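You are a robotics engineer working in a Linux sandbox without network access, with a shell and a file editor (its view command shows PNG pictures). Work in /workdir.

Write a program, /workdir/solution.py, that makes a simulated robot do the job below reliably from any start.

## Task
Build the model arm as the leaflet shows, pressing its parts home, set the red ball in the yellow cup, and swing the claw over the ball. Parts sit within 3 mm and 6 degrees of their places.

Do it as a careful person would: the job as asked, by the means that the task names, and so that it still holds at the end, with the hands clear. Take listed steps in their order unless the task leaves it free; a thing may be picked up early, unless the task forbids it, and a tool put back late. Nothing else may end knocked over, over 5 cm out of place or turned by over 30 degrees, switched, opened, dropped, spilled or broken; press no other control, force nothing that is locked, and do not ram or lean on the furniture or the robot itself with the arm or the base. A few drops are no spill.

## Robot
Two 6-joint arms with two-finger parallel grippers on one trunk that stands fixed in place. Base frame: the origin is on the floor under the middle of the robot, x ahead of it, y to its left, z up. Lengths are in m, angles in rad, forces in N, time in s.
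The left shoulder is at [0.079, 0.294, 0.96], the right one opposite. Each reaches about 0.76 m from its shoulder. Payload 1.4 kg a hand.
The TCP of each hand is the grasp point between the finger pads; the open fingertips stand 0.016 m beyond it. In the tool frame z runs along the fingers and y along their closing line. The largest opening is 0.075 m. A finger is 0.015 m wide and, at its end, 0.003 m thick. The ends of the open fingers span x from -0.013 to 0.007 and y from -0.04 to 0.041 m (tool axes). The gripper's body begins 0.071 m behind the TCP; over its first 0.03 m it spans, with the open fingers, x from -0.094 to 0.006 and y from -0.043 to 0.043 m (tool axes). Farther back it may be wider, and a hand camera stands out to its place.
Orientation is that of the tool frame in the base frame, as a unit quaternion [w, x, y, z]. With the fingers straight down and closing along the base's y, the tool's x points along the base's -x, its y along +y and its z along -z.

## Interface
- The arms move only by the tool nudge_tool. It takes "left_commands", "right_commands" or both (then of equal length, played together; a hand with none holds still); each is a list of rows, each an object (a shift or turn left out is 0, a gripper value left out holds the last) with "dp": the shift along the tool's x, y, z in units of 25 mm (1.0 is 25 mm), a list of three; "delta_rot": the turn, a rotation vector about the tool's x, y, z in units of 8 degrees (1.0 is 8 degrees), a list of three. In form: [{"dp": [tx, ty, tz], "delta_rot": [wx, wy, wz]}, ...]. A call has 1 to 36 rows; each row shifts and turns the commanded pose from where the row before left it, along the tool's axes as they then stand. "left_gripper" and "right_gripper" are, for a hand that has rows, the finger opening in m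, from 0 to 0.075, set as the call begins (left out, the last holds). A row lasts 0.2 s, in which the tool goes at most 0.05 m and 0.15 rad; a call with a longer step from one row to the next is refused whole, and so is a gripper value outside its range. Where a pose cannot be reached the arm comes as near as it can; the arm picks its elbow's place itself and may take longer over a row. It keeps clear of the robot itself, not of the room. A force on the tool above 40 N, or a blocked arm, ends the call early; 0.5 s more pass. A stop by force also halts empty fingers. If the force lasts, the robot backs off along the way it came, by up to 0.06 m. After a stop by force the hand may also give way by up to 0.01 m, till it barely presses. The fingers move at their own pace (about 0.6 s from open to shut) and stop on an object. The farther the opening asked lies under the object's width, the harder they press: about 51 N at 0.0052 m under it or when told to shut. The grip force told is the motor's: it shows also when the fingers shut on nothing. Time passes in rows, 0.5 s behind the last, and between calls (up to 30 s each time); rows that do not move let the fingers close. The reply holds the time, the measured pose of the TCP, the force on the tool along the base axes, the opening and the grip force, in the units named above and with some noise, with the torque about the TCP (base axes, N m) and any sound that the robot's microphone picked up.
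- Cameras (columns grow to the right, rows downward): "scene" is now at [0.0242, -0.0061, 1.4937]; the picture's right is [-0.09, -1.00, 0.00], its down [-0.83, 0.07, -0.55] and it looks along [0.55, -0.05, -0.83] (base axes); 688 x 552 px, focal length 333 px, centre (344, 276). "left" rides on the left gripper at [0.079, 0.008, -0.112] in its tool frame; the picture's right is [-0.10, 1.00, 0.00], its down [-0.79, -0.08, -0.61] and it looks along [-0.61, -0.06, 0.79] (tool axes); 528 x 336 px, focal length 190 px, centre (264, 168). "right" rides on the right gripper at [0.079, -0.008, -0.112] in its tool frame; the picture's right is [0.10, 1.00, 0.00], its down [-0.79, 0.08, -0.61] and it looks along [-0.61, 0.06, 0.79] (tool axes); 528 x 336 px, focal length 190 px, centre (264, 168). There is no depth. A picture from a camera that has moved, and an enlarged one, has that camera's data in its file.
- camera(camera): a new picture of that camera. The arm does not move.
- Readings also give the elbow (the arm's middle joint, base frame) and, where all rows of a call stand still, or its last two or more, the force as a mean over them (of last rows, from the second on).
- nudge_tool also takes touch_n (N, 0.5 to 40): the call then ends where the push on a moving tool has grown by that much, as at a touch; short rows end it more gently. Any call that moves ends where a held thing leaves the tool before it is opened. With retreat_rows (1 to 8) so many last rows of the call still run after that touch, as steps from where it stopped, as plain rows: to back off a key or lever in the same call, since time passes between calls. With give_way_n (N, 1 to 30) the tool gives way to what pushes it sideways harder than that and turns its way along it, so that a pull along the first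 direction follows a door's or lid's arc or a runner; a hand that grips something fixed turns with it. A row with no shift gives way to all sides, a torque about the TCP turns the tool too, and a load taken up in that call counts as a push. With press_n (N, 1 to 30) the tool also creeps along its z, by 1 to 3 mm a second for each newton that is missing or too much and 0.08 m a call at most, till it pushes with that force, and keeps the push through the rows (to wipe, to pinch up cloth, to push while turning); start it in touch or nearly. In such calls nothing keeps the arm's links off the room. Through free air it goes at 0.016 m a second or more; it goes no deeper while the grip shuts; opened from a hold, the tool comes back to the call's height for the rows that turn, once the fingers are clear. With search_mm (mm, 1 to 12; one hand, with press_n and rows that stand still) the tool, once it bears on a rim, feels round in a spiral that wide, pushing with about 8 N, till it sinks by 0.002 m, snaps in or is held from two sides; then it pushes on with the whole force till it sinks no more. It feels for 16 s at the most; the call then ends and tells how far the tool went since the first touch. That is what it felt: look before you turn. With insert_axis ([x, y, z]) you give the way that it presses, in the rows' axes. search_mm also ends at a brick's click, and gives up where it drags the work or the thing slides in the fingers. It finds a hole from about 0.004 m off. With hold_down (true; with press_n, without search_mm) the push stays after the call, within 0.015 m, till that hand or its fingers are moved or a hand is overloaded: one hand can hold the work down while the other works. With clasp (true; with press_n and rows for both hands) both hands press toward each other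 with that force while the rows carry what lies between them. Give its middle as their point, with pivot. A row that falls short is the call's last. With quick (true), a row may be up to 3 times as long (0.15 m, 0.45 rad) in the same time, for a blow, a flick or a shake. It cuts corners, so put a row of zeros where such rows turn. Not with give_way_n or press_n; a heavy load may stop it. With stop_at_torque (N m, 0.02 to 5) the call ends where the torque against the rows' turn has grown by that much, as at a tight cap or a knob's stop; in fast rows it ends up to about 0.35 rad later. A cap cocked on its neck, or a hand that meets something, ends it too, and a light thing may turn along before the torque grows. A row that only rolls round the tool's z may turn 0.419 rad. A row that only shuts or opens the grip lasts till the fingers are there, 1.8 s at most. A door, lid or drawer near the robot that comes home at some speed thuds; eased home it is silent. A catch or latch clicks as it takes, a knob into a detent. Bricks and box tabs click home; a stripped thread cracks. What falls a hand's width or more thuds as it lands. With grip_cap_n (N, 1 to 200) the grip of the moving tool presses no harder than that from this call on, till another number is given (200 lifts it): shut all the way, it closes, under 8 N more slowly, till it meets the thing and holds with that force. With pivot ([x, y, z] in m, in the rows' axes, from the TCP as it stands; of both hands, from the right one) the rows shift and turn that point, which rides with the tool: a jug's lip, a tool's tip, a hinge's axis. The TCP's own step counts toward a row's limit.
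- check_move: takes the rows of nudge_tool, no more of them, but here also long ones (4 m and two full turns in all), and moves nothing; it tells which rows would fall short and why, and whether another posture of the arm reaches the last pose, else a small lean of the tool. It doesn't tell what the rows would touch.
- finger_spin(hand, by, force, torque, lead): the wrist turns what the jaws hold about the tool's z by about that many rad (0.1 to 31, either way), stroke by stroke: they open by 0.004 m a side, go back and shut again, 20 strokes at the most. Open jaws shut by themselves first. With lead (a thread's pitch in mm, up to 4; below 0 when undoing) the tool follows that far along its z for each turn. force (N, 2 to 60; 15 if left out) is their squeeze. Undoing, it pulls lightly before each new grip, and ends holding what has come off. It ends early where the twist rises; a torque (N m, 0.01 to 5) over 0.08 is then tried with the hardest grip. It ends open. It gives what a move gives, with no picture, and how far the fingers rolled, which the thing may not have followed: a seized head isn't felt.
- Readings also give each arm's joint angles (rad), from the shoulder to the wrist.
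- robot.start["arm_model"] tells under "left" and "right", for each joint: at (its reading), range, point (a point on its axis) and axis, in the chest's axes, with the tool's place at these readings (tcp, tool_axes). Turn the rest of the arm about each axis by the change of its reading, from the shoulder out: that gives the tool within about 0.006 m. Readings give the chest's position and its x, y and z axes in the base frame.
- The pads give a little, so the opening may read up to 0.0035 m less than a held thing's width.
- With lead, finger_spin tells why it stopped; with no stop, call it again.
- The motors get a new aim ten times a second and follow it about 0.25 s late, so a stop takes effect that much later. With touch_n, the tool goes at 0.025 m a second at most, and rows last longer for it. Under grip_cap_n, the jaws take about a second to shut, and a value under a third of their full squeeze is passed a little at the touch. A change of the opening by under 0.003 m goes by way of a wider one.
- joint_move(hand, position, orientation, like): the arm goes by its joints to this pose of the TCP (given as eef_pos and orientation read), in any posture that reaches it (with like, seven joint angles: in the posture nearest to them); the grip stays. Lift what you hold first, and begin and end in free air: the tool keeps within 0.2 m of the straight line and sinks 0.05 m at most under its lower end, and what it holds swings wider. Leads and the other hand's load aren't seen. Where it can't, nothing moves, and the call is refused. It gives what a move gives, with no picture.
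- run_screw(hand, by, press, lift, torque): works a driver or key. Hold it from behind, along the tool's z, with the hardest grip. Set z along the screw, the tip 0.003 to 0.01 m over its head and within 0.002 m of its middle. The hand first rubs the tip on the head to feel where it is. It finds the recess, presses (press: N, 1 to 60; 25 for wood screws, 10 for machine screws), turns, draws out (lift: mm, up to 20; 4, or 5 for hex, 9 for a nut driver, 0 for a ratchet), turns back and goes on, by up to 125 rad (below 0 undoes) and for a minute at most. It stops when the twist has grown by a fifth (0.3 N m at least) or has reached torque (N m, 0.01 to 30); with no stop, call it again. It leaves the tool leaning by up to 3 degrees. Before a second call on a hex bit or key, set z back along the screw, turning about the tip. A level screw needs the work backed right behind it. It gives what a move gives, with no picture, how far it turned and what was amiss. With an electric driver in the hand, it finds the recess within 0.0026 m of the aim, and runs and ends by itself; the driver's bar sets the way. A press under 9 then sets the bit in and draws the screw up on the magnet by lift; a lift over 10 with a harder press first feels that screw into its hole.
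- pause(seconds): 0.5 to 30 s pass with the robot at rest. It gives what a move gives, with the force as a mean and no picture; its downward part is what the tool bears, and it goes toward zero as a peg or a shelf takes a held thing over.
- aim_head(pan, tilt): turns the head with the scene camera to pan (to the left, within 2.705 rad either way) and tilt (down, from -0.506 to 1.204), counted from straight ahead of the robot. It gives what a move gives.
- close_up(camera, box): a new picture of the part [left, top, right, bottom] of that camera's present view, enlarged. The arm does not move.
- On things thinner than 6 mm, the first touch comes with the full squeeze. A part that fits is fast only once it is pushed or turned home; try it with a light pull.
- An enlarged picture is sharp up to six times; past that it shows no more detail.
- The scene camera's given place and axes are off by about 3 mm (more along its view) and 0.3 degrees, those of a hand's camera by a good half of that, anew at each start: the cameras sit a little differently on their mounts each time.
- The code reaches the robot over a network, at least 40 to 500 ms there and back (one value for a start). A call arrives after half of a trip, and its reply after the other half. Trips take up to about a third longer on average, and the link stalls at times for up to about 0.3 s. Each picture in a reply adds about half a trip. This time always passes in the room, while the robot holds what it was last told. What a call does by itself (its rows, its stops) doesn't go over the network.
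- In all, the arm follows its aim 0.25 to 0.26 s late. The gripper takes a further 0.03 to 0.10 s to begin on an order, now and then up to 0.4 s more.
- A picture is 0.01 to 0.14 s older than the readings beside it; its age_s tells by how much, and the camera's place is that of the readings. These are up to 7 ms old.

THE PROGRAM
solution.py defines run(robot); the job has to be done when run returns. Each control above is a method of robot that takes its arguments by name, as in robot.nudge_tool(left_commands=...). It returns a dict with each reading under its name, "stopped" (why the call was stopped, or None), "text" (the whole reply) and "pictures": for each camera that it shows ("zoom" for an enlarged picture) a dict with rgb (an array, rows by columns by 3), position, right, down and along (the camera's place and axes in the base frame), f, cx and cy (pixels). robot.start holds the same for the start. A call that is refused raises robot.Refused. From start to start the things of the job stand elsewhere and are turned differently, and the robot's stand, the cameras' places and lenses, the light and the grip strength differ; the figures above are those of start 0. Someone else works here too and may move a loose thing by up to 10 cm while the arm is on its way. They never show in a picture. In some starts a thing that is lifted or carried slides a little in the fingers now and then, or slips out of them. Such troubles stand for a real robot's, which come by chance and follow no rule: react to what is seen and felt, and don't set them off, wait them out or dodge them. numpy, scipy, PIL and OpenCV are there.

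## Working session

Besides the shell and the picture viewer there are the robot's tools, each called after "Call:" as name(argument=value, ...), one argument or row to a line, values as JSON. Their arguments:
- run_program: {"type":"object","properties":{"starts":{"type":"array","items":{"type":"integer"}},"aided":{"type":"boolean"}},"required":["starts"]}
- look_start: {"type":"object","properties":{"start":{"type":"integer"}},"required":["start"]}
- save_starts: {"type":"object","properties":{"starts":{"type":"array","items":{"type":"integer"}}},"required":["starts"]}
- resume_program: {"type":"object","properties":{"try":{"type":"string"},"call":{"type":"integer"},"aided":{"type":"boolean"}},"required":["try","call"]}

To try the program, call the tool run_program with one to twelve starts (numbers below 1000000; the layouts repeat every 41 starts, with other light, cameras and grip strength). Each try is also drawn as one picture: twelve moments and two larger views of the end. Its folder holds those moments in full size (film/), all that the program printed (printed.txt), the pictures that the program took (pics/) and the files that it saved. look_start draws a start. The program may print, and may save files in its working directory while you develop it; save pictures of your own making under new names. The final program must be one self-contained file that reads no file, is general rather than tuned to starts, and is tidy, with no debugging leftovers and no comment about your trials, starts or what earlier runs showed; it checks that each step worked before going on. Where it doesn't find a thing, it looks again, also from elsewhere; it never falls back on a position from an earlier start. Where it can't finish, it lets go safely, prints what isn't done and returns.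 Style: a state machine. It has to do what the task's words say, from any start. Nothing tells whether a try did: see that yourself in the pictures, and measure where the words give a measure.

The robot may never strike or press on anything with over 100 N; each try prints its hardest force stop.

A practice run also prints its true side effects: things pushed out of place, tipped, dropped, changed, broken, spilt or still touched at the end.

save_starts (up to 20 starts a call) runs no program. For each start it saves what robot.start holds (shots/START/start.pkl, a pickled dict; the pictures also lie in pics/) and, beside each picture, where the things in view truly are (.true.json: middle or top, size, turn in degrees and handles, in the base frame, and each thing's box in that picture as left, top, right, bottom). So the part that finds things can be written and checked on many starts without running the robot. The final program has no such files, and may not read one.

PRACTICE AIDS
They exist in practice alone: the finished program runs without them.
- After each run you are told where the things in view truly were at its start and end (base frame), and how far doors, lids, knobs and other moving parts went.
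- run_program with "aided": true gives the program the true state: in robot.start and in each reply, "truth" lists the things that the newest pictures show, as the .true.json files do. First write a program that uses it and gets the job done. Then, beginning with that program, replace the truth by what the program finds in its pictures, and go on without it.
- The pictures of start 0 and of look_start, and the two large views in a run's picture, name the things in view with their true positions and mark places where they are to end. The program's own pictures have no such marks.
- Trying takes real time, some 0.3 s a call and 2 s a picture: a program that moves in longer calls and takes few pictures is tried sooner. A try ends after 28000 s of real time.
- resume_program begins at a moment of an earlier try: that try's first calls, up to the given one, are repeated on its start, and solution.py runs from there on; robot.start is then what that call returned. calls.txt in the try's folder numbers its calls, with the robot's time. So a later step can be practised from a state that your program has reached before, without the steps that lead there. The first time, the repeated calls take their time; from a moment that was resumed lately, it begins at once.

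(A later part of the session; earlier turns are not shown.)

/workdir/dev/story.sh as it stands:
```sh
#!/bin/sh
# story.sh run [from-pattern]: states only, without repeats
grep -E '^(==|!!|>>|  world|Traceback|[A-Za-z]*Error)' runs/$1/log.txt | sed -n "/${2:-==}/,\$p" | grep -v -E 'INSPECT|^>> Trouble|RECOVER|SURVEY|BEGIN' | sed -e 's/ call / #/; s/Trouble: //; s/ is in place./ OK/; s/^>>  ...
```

```bash
cd /workdir && sed -n 140,222p src/j_skills.py; cat src/f_arm.py
```

```text
    def look_at_load(self, place=None, needed=True):
        """A picture of the load near the fingers, and of a place; the grip is corrected by it."""
        if self.has_lost_load():
            raise Trouble(f"the {self.load.name} has left the {self.hand} hand")
        points = skin(self.held)
        points = np.r_[points[np.linalg.norm(points - self.T[:3, 3], axis=1) < 0.075], around(self.T[:3, 3], 0.02)]
        view = self.look(points if place is None else np.r_[points, around(place, 0.035)], 15 * MM)
        self.find_load(view)
        if needed and not self.sees_load():
            raise Trouble(f"the {self.load.name} does not show in the {self.hand} hand")
        return view

    def check_grip(self):
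        """Look at a part just taken. The pads centre it, so if it shows aside, the camera sits off its place."""
        self.look_at_load(needed=False)
        if self.load_match > 0.55 and self.grasp.play == 1:
            back = pose(-0.7 * EY * apply(self.grip, self.grasp.T[:3, 3])[1])
            self.mount, self.grip = back @ self.mount, back @ self.grip

    def find_tower(self, view, pushed):
        """Correct the turntable's angle by all that stands on it. Tells if nothing speaks against the hand's pose.

        Unless the turntable has just been pushed, a small misfit is rather put down to the hand.
        """
        world = self.world
        tower, axis = world.tower(), world.model["turntable"].T[:3, 3] + 0.08 * EZ
        others = [body for body in world.bodies() if body not in tower] + ([self.held] if self.load else [])

        def fitted(turn, shift, slack):
            return Fit([view], tower, others + self.blinds(), axis, spread(shift, (shift / 6, shift / 6, slack)),
                       (24, 12, 7, 4, 3), np.r_[0, 0, 0, EZ * turn * DEG])

        fit = fitted(0, 0.01, 3) if pushed else fitted(0, 1.2, 2)
        if fit.match < 0.35 and fit.count > 150:
            turned = max((fitted(turn, 0.3, 20) for turn in (-4, 4, -8, 8, -13, 13, -19, 19)),
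                         key=lambda fit: fit.match)
            fit = turned if turned.match > 0.5 and turned.count > 150 else fit
        agrees = fit.match > 0.3 and norm(fit.step[:3]) < 6 * MM
        if agrees:
            world.swing_to(world.swing() + fit.step[5])
        return agrees or fit.count < 150 or pushed

    def find_model(self, view, centre, pushed=False):
        """Correct the turntable's angle and the hand's pose by a picture of the model.

        Without the base in view only one of them can be told: the angle, if the turntable has just been pushed.
        The base's rows of holes can mislead, so it is not believed against all that stands on the turntable.
        """
        world, error, doubt = self.world, self.error, self.doubt
        fixed = [body for body in world.model.values() if body not in world.tower()[1:]]
        if self.find_self(view, fixed, centre, 200) or pushed:
            self.believe(self.error if self.find_tower(view, pushed) else error, doubt)
            view.T = self.T @ self.mount
        self.find_self(view, world.model.values(), centre)

    def find_seat(self, step):
        """Look at the load over its seat, and give the pose of that seat."""
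        world = self.world
        seat, parent = world.seat(step), world.model[step.parent]
        view = self.look_at_load(seat[:3, 3])
        self.find_model(view, seat[:3, 3])
        if parent in world.tower():
            fit = Fit([view], [parent], self.blinds() + [self.held] + world.bodies(parent), seat[:3, 3],
                      spread(1.5, (0.5, 0.5, 0.7)), (12, 7, 4, 3))
            if fit.count > 40 and fit.match < 0.3:
                raise Trouble(f"the {step.parent} does not show where it was")
            self.seat_error = fit.motion if fit.count > 40 else self.seat_error
        seat = self.seat_error @ world.seat(step)
        if len(KINDS[step.kind].turns) > 1:
            seat = seat @ flat_pose(0, 0, 0, yaw_of(inverse(seat) @ self.held.T))
        return seat

    def shut_on(self, part, grasp):
        """The fingers centre and square the part; along the pads it stays as they found it."""
        off = gap(np.eye(4), inverse(part.T @ grasp.T) @ self.T) * (1, 0, 1, 0, 1, 0)
        if norm(off[:3]) > 8 * MM:
            raise Trouble(f"the {self.hand} hand stays {norm(off[:3]) / MM:.0f} mm short of the {part.name}")
        self.play([self.aim], 0.0)
        if self.opening < 2 * MM:
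            self.world.refuted.append(part.middle)
        if not -6 * MM < self.opening - grasp.width < 4 * MM:
            raise Trouble(f"the {self.hand} fingers shut to {self.opening / MM:.0f} mm on the {part.name}")
        self.load, self.grasp, self.load_match, self.failures = part, grasp, 1.0, 0
# ---------------------------------------------------------------------------------------------
# One arm: soft joints with friction, whose true angles differ from their readings
# ---------------------------------------------------------------------------------------------

SHOULDER, ELBOW = np.eye(6)[1:3]


class Trouble(Exception):
    """A step did not go as expected; the text says what was seen or felt."""


class Arm:
    """The error of the readings is tracked by a Kalman filter that pictures from the hand correct.

    Its state: a lasting and a passing error of each joint, and the shift of the whole arm.
    """

    CAMERA_PLACE = {"left": (0.079, 0.008, -0.1123), "right": (0.079, -0.008, -0.1123)}
    STIFFNESS = np.array([80, 80, 80, 10, 10, 10.0])
    FRICTION = np.array([12.5, 27, 18, 22, 21, 18]) * 1e-3
    MOST_SAG = np.array([3, 50, 50, 50, 30, 20]) * 1e-3
    FLEX = np.array([0, 0.03, 0.035, 0.07, 0.11, 0.08])
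    PLAY = np.array([0.0043, 0, 0, 0, 0, 0])
    JERKINESS = np.array([1.2, 1.5, 1.2, 0.8, 0.8, 0.4])
    LASTING_ERROR = np.array([0.8, 1.0, 1.0, 2.0, 2.0, 2.0]) * DEG
    PASSING_ERROR = np.array([0.25, 0.35, 0.45, 0.9, 0.9, 0.9]) * DEG
    JITTER = np.array([1.0, 1.0, 1.0, 2.5, 2.5, 2.5]) * 1e-3

    def __init__(self, robot, hand):
        self.robot, self.hand = robot, hand
        self.chain = Chain(robot.start, hand)
        self.error, self.sight = np.zeros(15), np.array(robot.start["pictures"]["scene"]["along"])
        self.forget()
        self.sag = np.array([0, -3, -3, 1, 0, -1]) * 1e-3
        self.band, self.snapped = self.FRICTION.copy(), False
        self.aim = self.read = self.chain.solve(self.told(robot.start))[0]
        self.take(robot.start)
        self.camera = View(robot.start["pictures"][hand])
        self.mount = pose(self.CAMERA_PLACE[hand], self.told(robot.start)[:3, :3].T @ self.camera.T[:3, :3])
        self.load, self.grip = None, None

    def forget(self):
        """The head, by which things are placed, errs most along its line of sight."""
        self.doubt = np.diag(np.r_[self.LASTING_ERROR, self.PASSING_ERROR, [3.5 * MM] * 3] ** 2)
        self.doubt[12:, 12:] += np.outer(self.sight, self.sight) * (8 * MM) ** 2

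    def told(self, reply):
        w, *axis = reply[self.hand + "_orientation"]
        return pose(reply[self.hand + "_eef_pos"], rot(unit(np.array(axis, float)) * 2 * np.arctan2(norm(axis), w)))

    def take(self, reply):
        """Note the pose that the motors tell, and what was heard. The passing error fades with the way gone."""
        self.reply, self.opening = reply, reply[self.hand + "_width"]
        self.snapped = (self.snapped or "snap" in reply["text"]) and "pop" not in reply["text"]
        self.motors = self.chain.solve(shifted(self.told(reply), self.chain.shift))[0]
        strain = self.aim - self.motors
        read = self.motors - self.FLEX * strain - self.PLAY * np.tanh(strain / 0.01)
        way = norm(read - self.read)
        keep = np.repeat([1.0, np.exp(-way), 1.0], [6, 6, 3])
        fresh = (1 - np.exp(-2 * way)) * self.PASSING_ERROR ** 2 + min(way / 0.02, 1) * self.JITTER ** 2
        self.error = keep * self.error
        self.doubt = keep[:, None] * self.doubt * keep + np.diag(np.r_[np.zeros(6), fresh, np.zeros(3)])
        self.read = read

    @property
    def offset(self):
        return self.error[:6] + self.error[6:12]

    @property
    def q(self):
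        return self.read + self.offset

    @property
    def T(self):
        return self.chain.forward(self.q)

    @property
    def held(self):
        return self.load.at(self.T @ self.grip)

    def bodies(self, q, opening):
        """The gripper and the forearm, as obstacles for the other arm."""
        return gripper(self.chain.forward(q), opening) + [Body("limb", LIMB, pose(at)) for at in self.chain.spine(q)]

    def sensitivity(self, point):
        return np.c_[np.tile(self.chain.jacobian(self.q, point), 2), np.eye(6, 3)]

    def scatter(self, point):
        """Covariance of the hand's pose, as a twist about point."""
        slope = self.sensitivity(point)
        return slope @ self.doubt @ slope.T + np.linalg.inv(spread(0.2, 0.05))

    def correct(self, seen, point, covariance):
        """Take in that the hand was seen at a pose, with that covariance about point."""
        scatter = self.scatter(point)
        gain = self.doubt @ self.sensitivity(point).T @ np.linalg.inv(scatter)
        doubt = self.doubt - gain @ (scatter - covariance) @ gain.T
        for _ in range(2):
            move = seen @ inverse(self.T)
            self.believe(self.error + gain @ np.r_[apply(move, point) - point, rotvec(move[:3, :3])], doubt)

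    def believe(self, error, doubt):
        self.error, self.doubt = error, doubt
        self.chain.shift, self.chain.bias = error[12:], error[:6]

    def picture(self, box):
        view = View(self.robot.close_up(camera=self.hand, box=box.tolist())["pictures"]["zoom"])
        view.T = self.T @ self.mount
        return view

    def send(self, aims, opening=None, **options):
        """Play the poses of these joint aims, one row each. Tells why, if the arm did not get there."""
        rows, last = [], self.chain.forward(self.aim)
        for aim in aims:
            start, end = last, self.chain.forward(aim)
            step = gap(start, end)
            count = int(max(norm(step[:3]) / 0.045, norm(step[3:]) / 0.14)) + 1
            for share in np.arange(1, count + 1) / count:
                here = between(start, end, share)
                local = inverse(last) @ here
                rows.append({"dp": (local[:3, 3] / 0.025).tolist(),
                             "delta_rot": (rotvec(local[:3, :3]) / (8 * DEG)).tolist()})
                last = here
        if opening is not None:
            options[self.hand + "_gripper"] = float(np.clip(opening, 0, 0.075))
        self.aim, short = aims[-1], False
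        for first in range(0, len(rows), 36):
            self.take(self.robot.nudge_tool(**{self.hand + "_commands": rows[first:first + 36]}, **options))
            short = short or "out of reach" in self.reply["text"]
            if self.reply["stopped"]:
                break
        stopped = self.reply["stopped"] or (short and np.abs(self.aim - self.motors).max() > 0.055 and "out of reach")
        self.aim = self.motors if stopped else self.aim
        return stopped

    def play(self, aims, opening=None):
        """Aim the joints, as far as they can follow; it is trouble if the arm is stopped."""
        aims = np.clip(aims, self.chain.limits[:, 0] + 0.01, self.chain.limits[:, 1] - 0.01)
        aims[:, 2] = np.maximum(aims[:, 2], 0.42)
        stopped = self.send(aims, opening)
        if stopped:
            raise Trouble(f"the {self.hand} arm was stopped: {stopped}")

    def leads(self, path):
        """For true joint angles, the aims that lead each joint by its friction, and the last way of each."""
        last, side, aims = self.read, np.zeros(6), []
        for goal in np.array(path) - self.offset:
            side = np.where(np.abs(goal - last) < 1e-9, 0, np.clip(side + (goal - last) / 0.0005, -1, 1))
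            aims.append(goal + self.sag + self.band * side)
            last = goal
        return aims, side

    def follow(self, path, opening=None):
        """Go through true joint angles, come to rest without strain, and learn from how far each joint missed."""
        aims, side = self.leads(path)
        begin, goal = self.read, path[-1] - self.offset
        self.play(aims + aims[-1:] * min(len(aims), 2) + [goal + self.sag], opening)
        miss, asked = np.clip(goal - self.read, -0.02, 0.02), (goal - begin) * side
        stuck = (self.read - begin) * side < np.minimum(0.3 * asked, 0.001)
        change = (asked > 0.0012) * np.where(stuck, side * np.clip(asked, 0.002, 0.005), 0.5 * miss)
        self.sag = np.clip(self.sag + 0.6 * change, -self.MOST_SAG, self.MOST_SAG)
        self.band = np.clip(self.band + 0.4 * change * side, 0.5 * self.FRICTION, 1.8 * self.FRICTION)

    def clipped(self, q):
        """The nearest true joint angles that the arm can reach against its friction, short of full stretch."""
        low, high = self.chain.limits.T + self.offset
        return np.clip(q, np.maximum(low + 0.03, np.where(ELBOW, 0.55, -np.inf)), high - 0.03)

    def attainable(self, q):
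        """Where the wrist is at a limit, the tool keeps its place and gives up some of its turn."""
        place, q = self.chain.forward(q)[:3, 3], np.r_[q[:3], self.clipped(q)[3:]]
        for _ in range(2):
            q[:3] += np.linalg.solve(self.chain.jacobian(q)[:3, :3], place - self.chain.forward(q)[:3, 3])
        return q

    def line(self, goal, speed=0.012, start=None):
        """Joint angles along the straight line to a pose."""
        start = self.T if start is None else start
        step = gap(start, goal)
        count = int(max(norm(step[:3]) / speed, norm(step[3:]) / (6 * speed))) + 1
        path, room = self.chain.solve(np.array([between(start, goal, (i + 1) / count) for i in range(count)]))
        if room.min() < -0.08:
            raise Trouble(f"the {self.hand} arm cannot reach that far")
        return np.array([self.attainable(q) for q in path])

    def go(self, goal, speed=0.012, opening=None):
        self.follow(self.line(goal, speed), opening)

    def descend(self, goal):
        """Go gently down to a pose, again if friction keeps the arm short of it. Tells if it got there."""
        for _ in range(3):
            self.go(goal, 0.008)
            if self.T[2, 3] < goal[2, 3] + 7 * MM:
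                return True
        return False

    def miss(self, q, goal, local):
        """What is wanting at these joint angles: at a point that rides with the tool, and in turn."""
        T = self.chain.forward(q)
        return np.r_[apply(goal, local) - apply(T, local), gap(T, goal)[3:]]

    def least_move(self, q, goal, local, within, prices=JERKINESS):
        """The small move toward a pose that is worth making, given that each joint moves in jerks."""
        miss = self.miss(q, goal, local) / within
        slope = self.chain.jacobian(q, apply(goal, local)) / within[:, None]
        best = (np.inf, None)
        for used in itertools.product((0, 1), repeat=6):
            move = np.linalg.solve((slope * used).T @ (slope * used) + 100 * np.eye(6), (slope * used).T @ miss)
            move = (self.clipped(q + move) - q) * used
            cost = ((miss - slope @ move) ** 2).sum() + prices @ used
            best = (cost, move) if cost < best[0] else best
        return best[1]

    def trim(self, goal, within, tries=3):
        """Bring the tool to a pose by small moves."""
        for _ in range(tries):
            move = self.least_move(self.q, goal, np.zeros(3), within)
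            if not move.any():
                return
            rows = int(norm(self.chain.jacobian(self.q)[:3] @ move) / (4 * MM)) + 1
            self.follow(np.linspace(self.q, self.q + move, rows + 1)[1:])

    def dropped(self, q, local, height):
        """The joint angles at which the shoulder alone has brought a point of the tool to a height."""
        q = q.copy()
        for _ in range(2):
            point = apply(self.chain.forward(q), local)
            q[1] += (height - point[2]) / self.chain.jacobian(q, point)[2, 1]
        return q

    def line_up(self, goal, local, within, tries=6):
        """Hover so that the shoulder alone will lower the tool onto a pose. Tells how far the tool had to go."""
        height, begin = apply(goal, local)[2], apply(self.T, local)
        for _ in range(tries):
            landed = self.dropped(self.q, local, height)
            hover = landed + self.least_move(landed, goal, local, within, self.JERKINESS * (1 - SHOULDER))
            hover[1] = self.q[1]
            if not 2 * MM < apply(self.chain.forward(hover), local)[2] - height < 9 * MM:
                hover = self.dropped(hover, local, height + 5.5 * MM)
            if np.allclose(hover, self.q):
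                break
            self.follow([hover])
        return norm(apply(self.T, local) - begin)

    def bracing(self, point, force):
        """What the aims need on top, for a downward force on a point."""
        return self.chain.jacobian(self.q, point)[:3].T @ (-force * EZ) / self.STIFFNESS

    def lean(self, q, point, force):
        """Bear down toward q with the shoulder, while the other joints stay stuck where they are."""
        self.play([q - self.offset + self.sag + self.band * SHOULDER + self.bracing(point, force)] * 2)

    def press(self, goal, point, force):
        """Bear down toward a pose with all joints."""
        self.play([self.leads([self.chain.solve(goal)[0]])[0][0] + self.bracing(point, force)] * 2)

    def wiggle(self, goal, point, force, radius):
        """Bear down toward a pose and circle round it, which frees the joints to give way."""
        poses = [shifted(goal, (x, y, 0)) for x, y in [*ring(0, 0, radius, 8)] * 2 + [(0, 0)] * 2]
        self.play(self.leads(self.chain.solve(np.array(poses))[0])[0] + self.bracing(point, force))

    def relax(self, opening=None, rows=1):
        """Aim at where the arm is, so that it bears on nothing."""
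        self.play([self.read + self.sag] * rows, opening)

    def jump(self, q):
        """Go by the joints through free air, which also tells exactly what the arm is aiming at."""
        T = shifted(self.chain.forward(q), -self.chain.shift)
        turn = rotvec(T[:3, :3])
        orientation = np.r_[np.cos(norm(turn) / 2), unit(turn) * np.sin(norm(turn) / 2)]
        reply = self.robot.joint_move(hand=self.hand, position=T[:3, 3].tolist(), orientation=orientation.tolist())
        self.aim = np.array(q, float)
        self.take(reply)
```

```bash
cd /workdir && export OMP_NUM_THREADS=1 OPENBLAS_NUM_THREADS=1 && awk 'index($0,"call 391 PICK"){p=1} p&&/call 404/{exit} p' runs/031_start60/log.txt | cut -c1-170 | tail -32; C=2 S=1.3 python3 dev/show.py 031_start60 95 95r 99 99r
```

```text
== 665 call 391 PICK weight L(580,83,5)t50/g48 c0.7 route 3.0
   671 r travel<park<hand_for n21 at [ 190.6 -595.3  974.5] miss [3.4 0.8 -3.2 | 0.3 0.1 0.0] w47.7 F [-1.3, 0.8, -0.1] 
   679 l travel<pick<pick n19 at [554.3 133.7 849.5] miss [-4.6 1.2 -1.9 | -0.0 0.9 0.1] w48.4 F [0.7, -0.8, -0.6] 
     fit#92/616 find_self 15 [0.7 1.8 -1.4 | 0.7 -0.1 0.2] m0.64 n544
     fit#92/617 find_self 15 [0.7 1.8 -1.4 | 0.7 -0.1 0.2] m0.64 n547
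     fit#92/618 find_part weight [0.1 0.1 -0.2 | 0.2 0.0 -0.0] m0.82 n127
     fit#92/619 find_part weight [0.1 0.1 -0.2 | 0.4 -0.0 -0.2] m0.82 n127
   682 l go<pick<pick n8 at [570.  104.6 784.5] miss [-1.8 -1.6 0.3 | 0.0 0.4 -0.2] w48.4 F [-0.4, -0.1, 0.2] 
     fit#93/620 find_self 15 [-0.2 -2.3 -0.4 | -1.0 0.4 -0.2] m0.61 n441
     fit#93/621 find_self 15 [-0.2 -2.3 -0.4 | -1.0 0.4 -0.2] m0.60 n441
     fit#93/622 find_part weight [0.4 0.3 -0.0 | 0.2 -0.2 -0.0] m0.72 n115
   684 l trim<pick<pick n3 at [568.4 103.6 786.4] miss [-0.1 -0.0 -0.1 | -0.2 -0.0 -0.1] w48.4 F [0.2, -0.6, -0.1] 
   686 l go<pick<pick n7 at [577.9  89.2 762.4] miss [-2.5 2.2 -1.3 | 0.1 0.3 -0.1] w48.4 F [-1.3, 1.0, -0.4] 
     fit#94/623 find_self 15 [0.1 -1.8 0.5 | 0.1 -0.2 -0.2] m0.63 n337
     fit#94/624 find_self 15 [0.1 -1.8 0.5 | 0.1 -0.2 -0.2] m0.63 n337
     fit#94/625 find_part weight [-0.2 0.2 0.0 | 0.1 0.2 0.0] m0.75 n94
   688 l trim<pick<pick n3 at [575.   91.9 760.6] miss [0.5 -0.4 -0.0 | 0.1 -0.0 -0.0] w48.4 F [-0.8, 0.8, -0.4] 
   689 l shut_on<pick<pick n1 at [575.2  91.9 760.7]  w27.8 F [-2.6, -0.1, -0.3] 
   692 l pick<pick n10 at [571.   94.  791.7] miss [4.2 -2.0 11.1 | -0.4 -1.7 -0.0] w27.8 F [1.6, -0.2, -2.3] 
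     fit#95/626 find_load weight [0.2 -0.5 -0.4 | 2.2 1.2 -0.1] m0.40 n66
     fit#95/627 find_load weight [2.6 -5.6 -1.3 | 2.3 1.4 -0.1] m0.74 n65
     fit#95/628 find_load weight [2.8 -3.2 -1.3 | 1.8 0.9 -0.0] m0.86 n64
     fit#95/629 find_load weight [1.5 -3.5 -1.0 | 2.2 1.3 -0.1] m0.78 n63
     fit#95/630 find_load weight [2.7 -3.5 1.4 | 1.7 0.9 -0.0] m0.85 n64
     fit#95/631 find_load weight [-1.5 1.6 3.6 | 0.0 0.1 -0.0] m0.42 n66
     fit#95/632 find_load weight [-2.7 5.1 -2.9 | -1.8 -1.3 0.1] m0.67 n88
     fit#95/633 find_load weight [1.8 -2.7 -2.7 | 1.5 0.7 -0.0] m0.84 n61
     fit#95/634 find_load weight [1.0 -1.7 0.1 | 1.2 0.5 -0.0] m0.85 n62
     fit#95/635 find_load weight [0.3 1.0 2.6 | 0.0 0.1 0.0] m0.45 n69
     fit#95/636 find_load weight [0.0 -0.4 0.9 | -0.2 -0.1 -0.0] m0.16 n91
     fit#95/637 find_load weight [-0.6 0.5 -1.2 | -0.2 -0.5 -0.0] m0.21 n113
```

View /tmp/m.png

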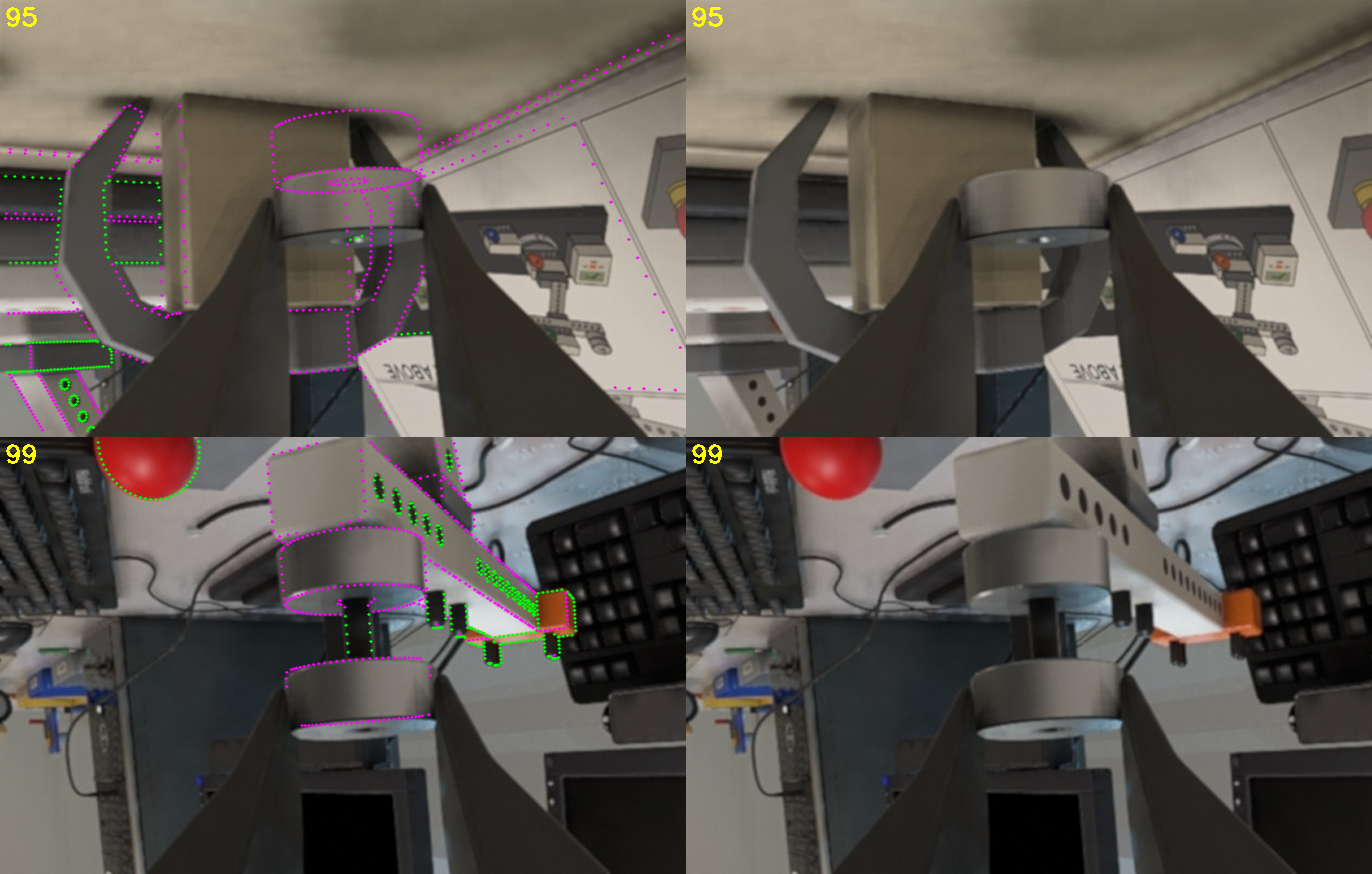

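```bash
cd /workdir && sh dev/story.sh 031_start46 "left jaw is" | head -12; echo; sh dev/story.sh 031_start52 "left jaw is" | head -12; echo; sh dev/story.sh 030_start112 "right jaw is" | head -12; echo; sh dev/story.sh 030_start117 "right jaw is" | head -12; grep -B4 -A2 "no free way" runs/031_start46/log.txt | cut -c1-200 | head -12;  grep -B4 -A2 "no free way" runs/031_start52/log.txt | cut -c1-200 | head
```

```text
   ok left jaw OK
== 932 #477 PICK jaw R(585,-312,13)t11/g25L c2.4 route 14.2
== 989 #492 STAGE jaw R(395,142,19)t9/g25 c0.6 route 10.7
!! there is no free way for the right arm
  world leaf(628,65,132) boar(443,180,34) ball(474,-404,26) missing [] swing 53.8
== 1009 #504 STAGE jaw R(395,142,19)t9/g25 c0.6 route 10.7
== 1052 #516 PICK jaw L(394,142,18)t11/g28 c1.1 route 7.1
== 1109 #533 HAND_OVER jaw L(390,70,160)t34/g22 c0.0 R(390,70,160)t55/g42 c0.0 route 5.8
== 1144 #552 MOUNT jaw R(558,-263,151)t30/g42 c0.2 route 0.2
   ok right jaw OK
== 1221 #602 PICK ball R(474,-404,-0)t0/g70 c0.0 route 0.0
== 1239 #612 MOUNT ball R(436,-318,32)t0/g70 c0.0 route 0.0

   ok left jaw OK
== 729 #399 PICK jaw R(586,-253,13)t29/g34L c2.4 route 15.0
== 782 #411 STAGE jaw R(371,111,19)t26/g34 c0.2 route 10.5
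!! there is no free way for the right arm
  world leaf(628,69,131) boar(442,182,33) ball(399,-406,26) missing [] swing 54.6
== 802 #423 STAGE jaw R(371,111,19)t26/g34 c0.2 route 10.5
== 844 #438 PICK jaw L(371,111,19)t12/g28 c1.2 route 7.2
== 899 #453 HAND_OVER jaw L(387,70,160)t43/g22 c0.0 R(387,70,160)t61/g42 c0.0 route 5.8
== 936 #475 MOUNT jaw R(558,-244,151)t30/g42 c0.1 route 0.1
   ok right jaw OK
== 960 #491 PICK ball R(399,-406,-0)t0/g70 c0.0 route 0.0
== 979 #502 MOUNT ball R(438,-309,32)t0/g70 c0.0 route 0.0

   ok right jaw OK
== 1192 #522 SWING  R(444,-236,135)t10/g38 c0.2 route 0.5
== 1229 #538 PICK ball R(446,-417,-0)t0/g70 c0.0 route 0.1
== 1247 #548 MOUNT ball R(456,-100,31)t0/g70 c0.1 route 0.1
!! there is no free way for the right arm
  world leaf(630,68,132) boar(352,172,33) missing [] swing 42.3
== 1254 #560 STAGE ball R(392,20,5)t0/g70 c0.0 route 3.9
== 1291 #571 PICK ball L(391,18,5)t30/g70 c0.0 route 0.9
== 1321 #584 MOUNT ball L(456,-100,31)t30/g70 c0.4 route 0.4
   ok ball OK
== 1340 #594 SWING  R(435,-241,135)t10/g38 c0.6 route 0.7
== 1389 #614 VERIFY  

   ok right jaw OK
== 890 #517 SWING  R(497,-328,135)t10/g38 c0.1 route 5.6
== 920 #533 PICK ball R(420,-451,-0)t10/g70 c0.1 route 5.2
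== 945 #545 MOUNT ball R(353,-302,31)t10/g70 c0.1 route 5.1
!! there is no free way for the right arm
  world leaf(629,21,132) boar(441,136,33) missing [] swing 30.2
== 953 #557 STAGE ball R(372,-40,5)t10/g70 c0.1 route 9.2
== 980 #567 SWING  R(491,-321,135)t10/g38 c0.1 route 1.3
== 1007 #579 PICK ball R(372,-39,5)t0/g70 c0.0 route 1.1
== 1026 #591 MOUNT ball R(353,-302,31)t1/g70 c0.1 route 0.1
   ok ball OK
== 1048 #609 SWING  R(494,-325,135)t10/g38 c0.1 route 0.2
     fit#113/567 find_load jaw [1.0 -6.1 5.6 | -4.2 -1.7 1.8] m0.75 n148
     fit#113/568 find_load jaw [0.8 -3.1 -4.0 | 0.5 0.6 -2.5] m0.12 n156
  (choose cpu 8s)
== 989 call 492 STAGE jaw R(395,142,19)t9/g25 c0.6 route 10.7
!! Trouble: there is no free way for the right arm
>> Trouble: there is no free way for the right arm.
== 989 call 492 RECOVER  
   1004 r go<withdraw<recover n8 at [ 540.5 -334.1  839.7] miss [0.9 1.0 1.1 | 0.0 -0.2 0.1] w6.1 F [-0.4, 0.3, 0.3] 
   780 r shut_on<pick<pick n1 at [ 590.5 -265.   765.1]  w15.3 F [-1.0, 0.3, -0.2] 
   782 r pick<pick n10 at [ 591.6 -264.5  806.1] miss [-1.0 -0.5 1.0 | 0.1 0.1 -0.1] w15.3 F [3.2, -0.4, -0.2] 
     fit#103/434 find_load jaw [-0.1 -0.4 0.2 | 0.2 0.0 1.0] m0.92 n140
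== 782 call 411 STAGE jaw R(371,111,19)t26/g34 c0.2 route 10.5
!! Trouble: there is no free way for the right arm
>> Trouble: there is no free way for the right arm.
== 782 call 411 RECOVER  
   795 r go<withdraw<recover n8 at [ 590.8 -264.9  839.8] miss [0.9 0.4 1.2 | 0.1 -0.2 0.1] w15.3 F [4.4, -1.6, 0.6] 
```

```bash
cd /workdir && export OMP_NUM_THREADS=1 OPENBLAS_NUM_THREADS=1 && cat src/e_kinematics.py | sed -n 1,103p; cat dev/trace.py
```

```text
# ---------------------------------------------------------------------------------------------
# Kinematics of one arm: turn, shoulder, elbow, wrist pitch, wrist yaw, roll
# ---------------------------------------------------------------------------------------------

def kink_for(first, second, span):
    """The angle by which two joined links must be kinked to have that span."""
    return np.arccos(np.clip((span ** 2 - first ** 2 - second ** 2) / (2 * first * second), -1, 1))


class Chain:
    """The six moving joints of an arm, taken from the robot's own description.

    The whole arm stands off by shift, and the limits of its joints by bias.
    The hand, as a few balls in the tool's frame, must keep off the trunk's deck, which ends at a corner.
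    """

    BALLS = np.array([(-0.043, 0, -0.068, 1), (-0.033, 0, -0.195, 1), (0.081, 0, -0.12, 1), (0, 0, -0.005, 1)])
    RADII = np.array([64, 35, 13, 38]) * MM
    DECK_CORNER = np.array([0.175, 0.44, 0.87])
    LEAST_BEND = 0.355

    def __init__(self, start, hand):
        model = start["arm_model"][hand]
        chest = EZ * start["chest position"][2]
        axes, points, limits, T = [], [], [], np.eye(4)
        for axis, point, angle, limit in zip(model["axis"], model["point"], model["at"], model["range"]):
            if any(axis):
                axis, point = unit(np.array(axis)), chest + point
                axes.append(np.round(T[:3, :3] @ axis))
                points.append(apply(T, point))
                limits.append(limit)
                T = T @ twist(np.r_[0, 0, 0, -angle * axis], point)
        self.axes, self.points, self.limits = np.array(axes), np.array(points), np.array(limits)
        self.home = pose(apply(T, chest + model["tcp"]), np.round(T[:3, :3] @ np.array(model["tool_axes"]).T))
        self.wrist = apply(inverse(self.home), (self.points[5, 0], *self.points[4, 1:]))
        self.lengths = np.diff(self.points[1:5, 2])
        self.forearm = self.points[3] - self.points[2]
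        self.shift, self.bias = np.zeros(3), np.zeros(6)

    def frames(self, q):
        """The motion of each link away from where it is with all joints at zero."""
        frames = [pose(self.shift)]
        for axis, point, angle in zip(self.axes, self.points, q):
            turn = rot(axis * angle)
            frames.append(frames[-1] @ pose(point - turn @ point, turn))
        return frames

    def forward(self, q):
        return self.frames(q)[-1] @ self.home

    def spine(self, q):
        """Points along the forearm and the wrist."""
        frames = self.frames(q)
        elbow, pitch, yaw = (apply(frames[i], self.points[i]) for i in (2, 3, 4))
        return np.r_[np.linspace(elbow, pitch, 5), [yaw]]

    def jacobian(self, q, point=None):
        frames = self.frames(q)
        point = apply(frames[-1], self.home[:3, 3]) if point is None else point
        axes = np.array([T[:3, :3] @ axis for T, axis in zip(frames, self.axes)])
        pivots = np.array([apply(T, pivot) for T, pivot in zip(frames, self.points)])
        return np.r_[np.cross(axes, point - pivots).T, axes.T]

    def off_deck(self, T):
        """How far the hand is from the deck, at one or many poses."""
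        centres = np.tensordot(self.BALLS, T[..., :3, :], (1, -1))
        beyond = np.maximum(np.abs(centres - self.shift) - self.DECK_CORNER, 0)
        return (np.sqrt(beyond ** 2 @ np.ones(3)).T - self.RADII).T.min(0)

    def solve(self, T):
        """Elbow-up joint angles for one or many poses, and the room (rad) left to the nearest limit.

        Near full stretch the elbow keeps its least bend, and the tool leans outward to get to its place.
        """
        along, place = T[..., :3, 2], T[..., :3, 3] - self.points[0] - self.shift
        wrist = T[..., :3, :3] @ self.wrist + place
        heading = np.arctan2(wrist[..., 1], wrist[..., 0])
        cos, sin = np.cos(heading), np.sin(heading)
        outward, sideways = along[..., 0] * cos + along[..., 1] * sin, along[..., 1] * cos - along[..., 0] * sin
        pitch = np.arctan2(-outward, -along[..., 2]) + np.pi
        hinge = np.stack([cos * np.cos(pitch), sin * np.cos(pitch), -np.sin(pitch)], -1)
        side = self.home[1, 2]
        roll = np.arctan2(-(hinge * T[..., :3, 1]).sum(-1), (hinge * T[..., :3, 0]).sum(-1))

        def in_plane(point):
            """A point in the arm's plane as a complex number: up from the shoulder, and ahead of it."""
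            shoulder = self.points[1] - self.points[0]
            return point[..., 2] - shoulder[2] + 1j * (point[..., 0] * cos + point[..., 1] * sin - shoulder[0])

        upper, lower = self.lengths[0], norm(self.forearm)
        tip = in_plane(place)
        hand = in_plane(wrist) - self.lengths[2] * np.exp(1j * pitch) - tip
        kink, longest = np.angle(hand / tip), abs(upper + lower * np.exp(1j * self.LEAST_BEND))
        lean = np.maximum(kink_for(np.abs(tip), np.abs(hand), longest) - np.abs(kink), 0) * np.sign(kink)
        reach = tip + hand * np.exp(1j * lean)
        bend = kink_for(upper, lower, np.abs(reach))
        lift = np.angle(reach) - np.angle(upper + lower * np.exp(1j * bend))
        elbow = bend - np.arctan2(self.forearm[0], self.forearm[2])
        q = np.stack([heading * self.axes[0, 2], lift, elbow, pitch + lean - lift - elbow,
                      np.arccos(np.clip(side * sideways, -1, 1)), roll * side * self.axes[5, 1]], -1)
        room = np.minimum(q - self.bias - self.limits[:, 0], self.limits[:, 1] - q + self.bias).min(-1)
        stretched, unfolded = bend - 0.3 - 0.3 * np.abs(lean), 2.95 - elbow - 0.7 * np.clip(q[..., 3], 0, 0.8)
        return q, np.min([room, stretched, np.sin(q[..., 4]) - 0.3, unfolded, 8 * self.off_deck(T)], axis=0)
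import pickle,time as _t,sys,traceback
np.set_printoptions(precision=1,suppress=True,linewidth=220)
REC=[]; PICS=[]; NO=[0]; LOGF=open('log.txt','w'); JOB=[None]; NOW=[0.]
def log(*a): print(*a,file=LOGF,flush=True)
def g6(s): return '[%s | %s]'%(' '.join('%.1f'%x for x in s[:3]/MM),' '.join('%.1f'%x for x in s[3:]/DEG))
def heard(r): return [l for l in r['text'].split('\n') if 'out of reach' in l or not l.startswith(('left','right','time','chest','head'))and l.strip()]
_fit=Fit.__init__
def _f(self,views,bodies,others,centre,prior,*a,**k):
    _fit(self,views,bodies,others,centre,prior,*a,**k)
    if hasattr(views[0],'no'):
        who=sys._getframe(1); who=who.f_back if who.f_code.co_name in('locate','fitted','<genexpr>') else who
        log('     fit#%d/%d'%(views[0].no,len(REC)),who.f_code.co_name,bodies[0].name if len(bodies)==1 else len(bodies),g6(self.step),'m%.2f n%d'%(self.match,self.count))
        REC.append((views[0].no,views[0].T.copy(),[(b.name,self.motion@b.T) for b in bodies],[(b.name,b.T.copy()) for b in others],self.step))
Fit.__init__=_f
_pic=Arm.picture
def _p(self,box):
    v=_pic(self,box); v.no=NO[0]; NO[0]+=1; PICS.append((v.no,self.hand,self.read.copy(),self.aim.copy(),self.mount,v.f,v.centre,self.opening,self.reply['time'])); cv2.imwrite('v%03d.jpg'%v.no,v.rgb[:,:,::-1],[1,95]); return v
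Arm.picture=_p
_send=Arm.send; CALLS=[0]
def _s(self,aims,opening=None,**o):
    want=getattr(self,'want',None); self.want=None
    r=_send(self,aims,opening,**o); NOW[0]=self.reply['time']; f=sys._getframe(1); names=[]
    while f and len(names)<3 and f.f_code.co_name not in('_w','run'):
        if f.f_code.co_name not in('follow','_fo','play','_pr','_le','_wi'): names.append(f.f_code.co_name)
        f=f.f_back
    log('   %.0f %s %s n%d'%(NOW[0],self.hand[0],'<'.join(names),len(aims)),'at',(self.T[:3,3]*1000).round(1),'miss '+g6(gap(self.T,self.chain.forward(want))) if want is not None else '','w%.1f'%(self.opening*1000),'F',self.reply[self.hand+'_force'],heard(self.reply) or '')
    return r
Arm.send=_s
_follow=Arm.follow
def _fo(self,path,*a,**k):
    self.want=np.array(path[-1]); return _follow(self,path,*a,**k)
Arm.follow=_fo
_press=Arm.press
def _pr(self,goal,point,force):
    _press(self,goal,point,force)
    if self.load: log('      press %.0f N'%force,'part-point',((self.held.T[:3,3]-point)*1000).round(1))
Arm.press=_pr
_lean=Arm.lean
def _le(self,q,point,force):
    _lean(self,q,point,force)
    if self.load: log('      lean %.1f N'%force,'part-point',((self.held.T[:3,3]-point)*1000).round(1))
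Arm.lean=_le
_wig=Arm.wiggle
def _wi(self,goal,point,force,radius):
    _wig(self,goal,point,force,radius); log('      wiggle %.1f N'%(radius/MM),'part-point',((self.held.T[:3,3]-point)*1000).round(1))
Arm.wiggle=_wi
_seat=Hand.find_seat
def _se(self,step):
    s=_seat(self,step); log('    seat: part is off',g6(gap(s,self.held.T)),'swing %.1f'%(self.world.swing()/DEG),'grip',g6(gap(self.grasp.T,inverse(self.grip)))); return s
Hand.find_seat=_se
def desc(h):
    T=h.T; return '%s(%.0f,%.0f,%.0f)t%.0f/g%.0f%s c%.1f'%(h.arm.hand[0].upper(),*(h.part[:2,3]*1000),(h.part[2,3]-h.arm.world.floor)*1000,np.degrees(np.arccos(-T[2,2])),h.gape*1000,'L' if norm(gap(h.T,h.part@h.grasp.T)[3:])>.02 else '',h.cost)
def snapshot(j):
    w=j.world; return dict(floor=w.floor,bare=np.packbits(w.bare),loose=[(b.name,b.T) for b in w.loose],model={n:(b.name,b.T) for n,b in w.model.items()},clutter=[b.shape.solids[0]['corners'] for b in w.clutter],
      hands=[dict(load=h.load and h.load.name,grasp=h.grasp and (h.grasp.T,h.grasp.width,h.grasp.fits),**{k:getattr(h,k) for k in('error','doubt','sag','band','aim','read','mount','grip','first_grip','parked','gape','load_match')}) for h in j.hands])
SNAPS=[]
def wrap(name):
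    f=getattr(Job,name)
    def _w(self):
        JOB[0]=self; t0=_t.process_time(); r=self.route
        if name=='choose': SNAPS.append((CALLS[0],pickle.dumps(snapshot(self)))); dump()
        else: log('== %.0f call %d'%(NOW[0],CALLS[0]),name.upper(),self.part.name if self.part and name in('pick','stage','hand_over','mount') else '',' '.join(map(desc,r.holds))+' route %.1f'%r.cost if r and name in('pick','stage','hand_over','mount','swing') else '')
        try: return f(self)
        except Exception as e: log('!! %s: %s'%(type(e).__name__,e)); raise
        finally:
            if _t.process_time()-t0>8: log('  (%s cpu %.0fs)'%(name,_t.process_time()-t0))
            if name in('survey','search','verify','examine'): log('  world',' '.join('%s(%.0f,%.0f,%.0f)'%(b.name[:4],*(b.middle-self.world.floor*EZ)*1000) for b in self.world.loose),'missing',self.world.missing(),'swing %.1f'%(self.world.swing()/DEG) if self.world.model else '')
    setattr(Job,name,_w)
for _n in State:
    if _n is not State.DONE: wrap(_n.name.lower())
def dump(): pickle.dump((REC,PICS,SNAPS),open('rec.pkl','wb'))
_print=print
def print(*a,**k):
    _print(*a,**k)
    if 'file' not in k: _print('>>',*a,file=LOGF,flush=True)
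CAP=1400
class Capped(BaseException): pass
class Counting:
    def __init__(s,r): s.r=r; s.start=r.start; s.Refused=r.Refused
    def __getattr__(s,n):
        def call(**k):
            CALLS[0]+=1
            if CALLS[0]>CAP: raise Capped()
            return getattr(s.r,n)(**k)
        return call
def run(robot):
    try: Job(Counting(robot)).run()
    except Capped: print('capped at',CAP)
    except Exception: log(traceback.format_exc()); raise
    finally: dump(); print('calls %d, time %.0f, cpu %.0f'%(CALLS[0],NOW[0],_t.process_time()))
_way=way
def way(arm,goal,scene):
    path=_way(arm,goal,scene); c=[]
    for q in np.r_[[arm.q],path]:
        T=arm.chain.forward(q); c.append((min(scene.hand_clearance(T,arm.opening),scene.arm_clearance(arm.chain,q)),scene.clearance(arm.load.at(T@arm.grip)) if arm.load else 1))
    c=np.array(c)*1000; e=np.minimum(c[0],c[-1])
    if (c.min(0)<np.minimum(e-2,8)).any(): log('  ~~ tight way: hand %.0f load %.0f (ends %.0f %.0f)'%(*c.min(0),*e))
    return path
```

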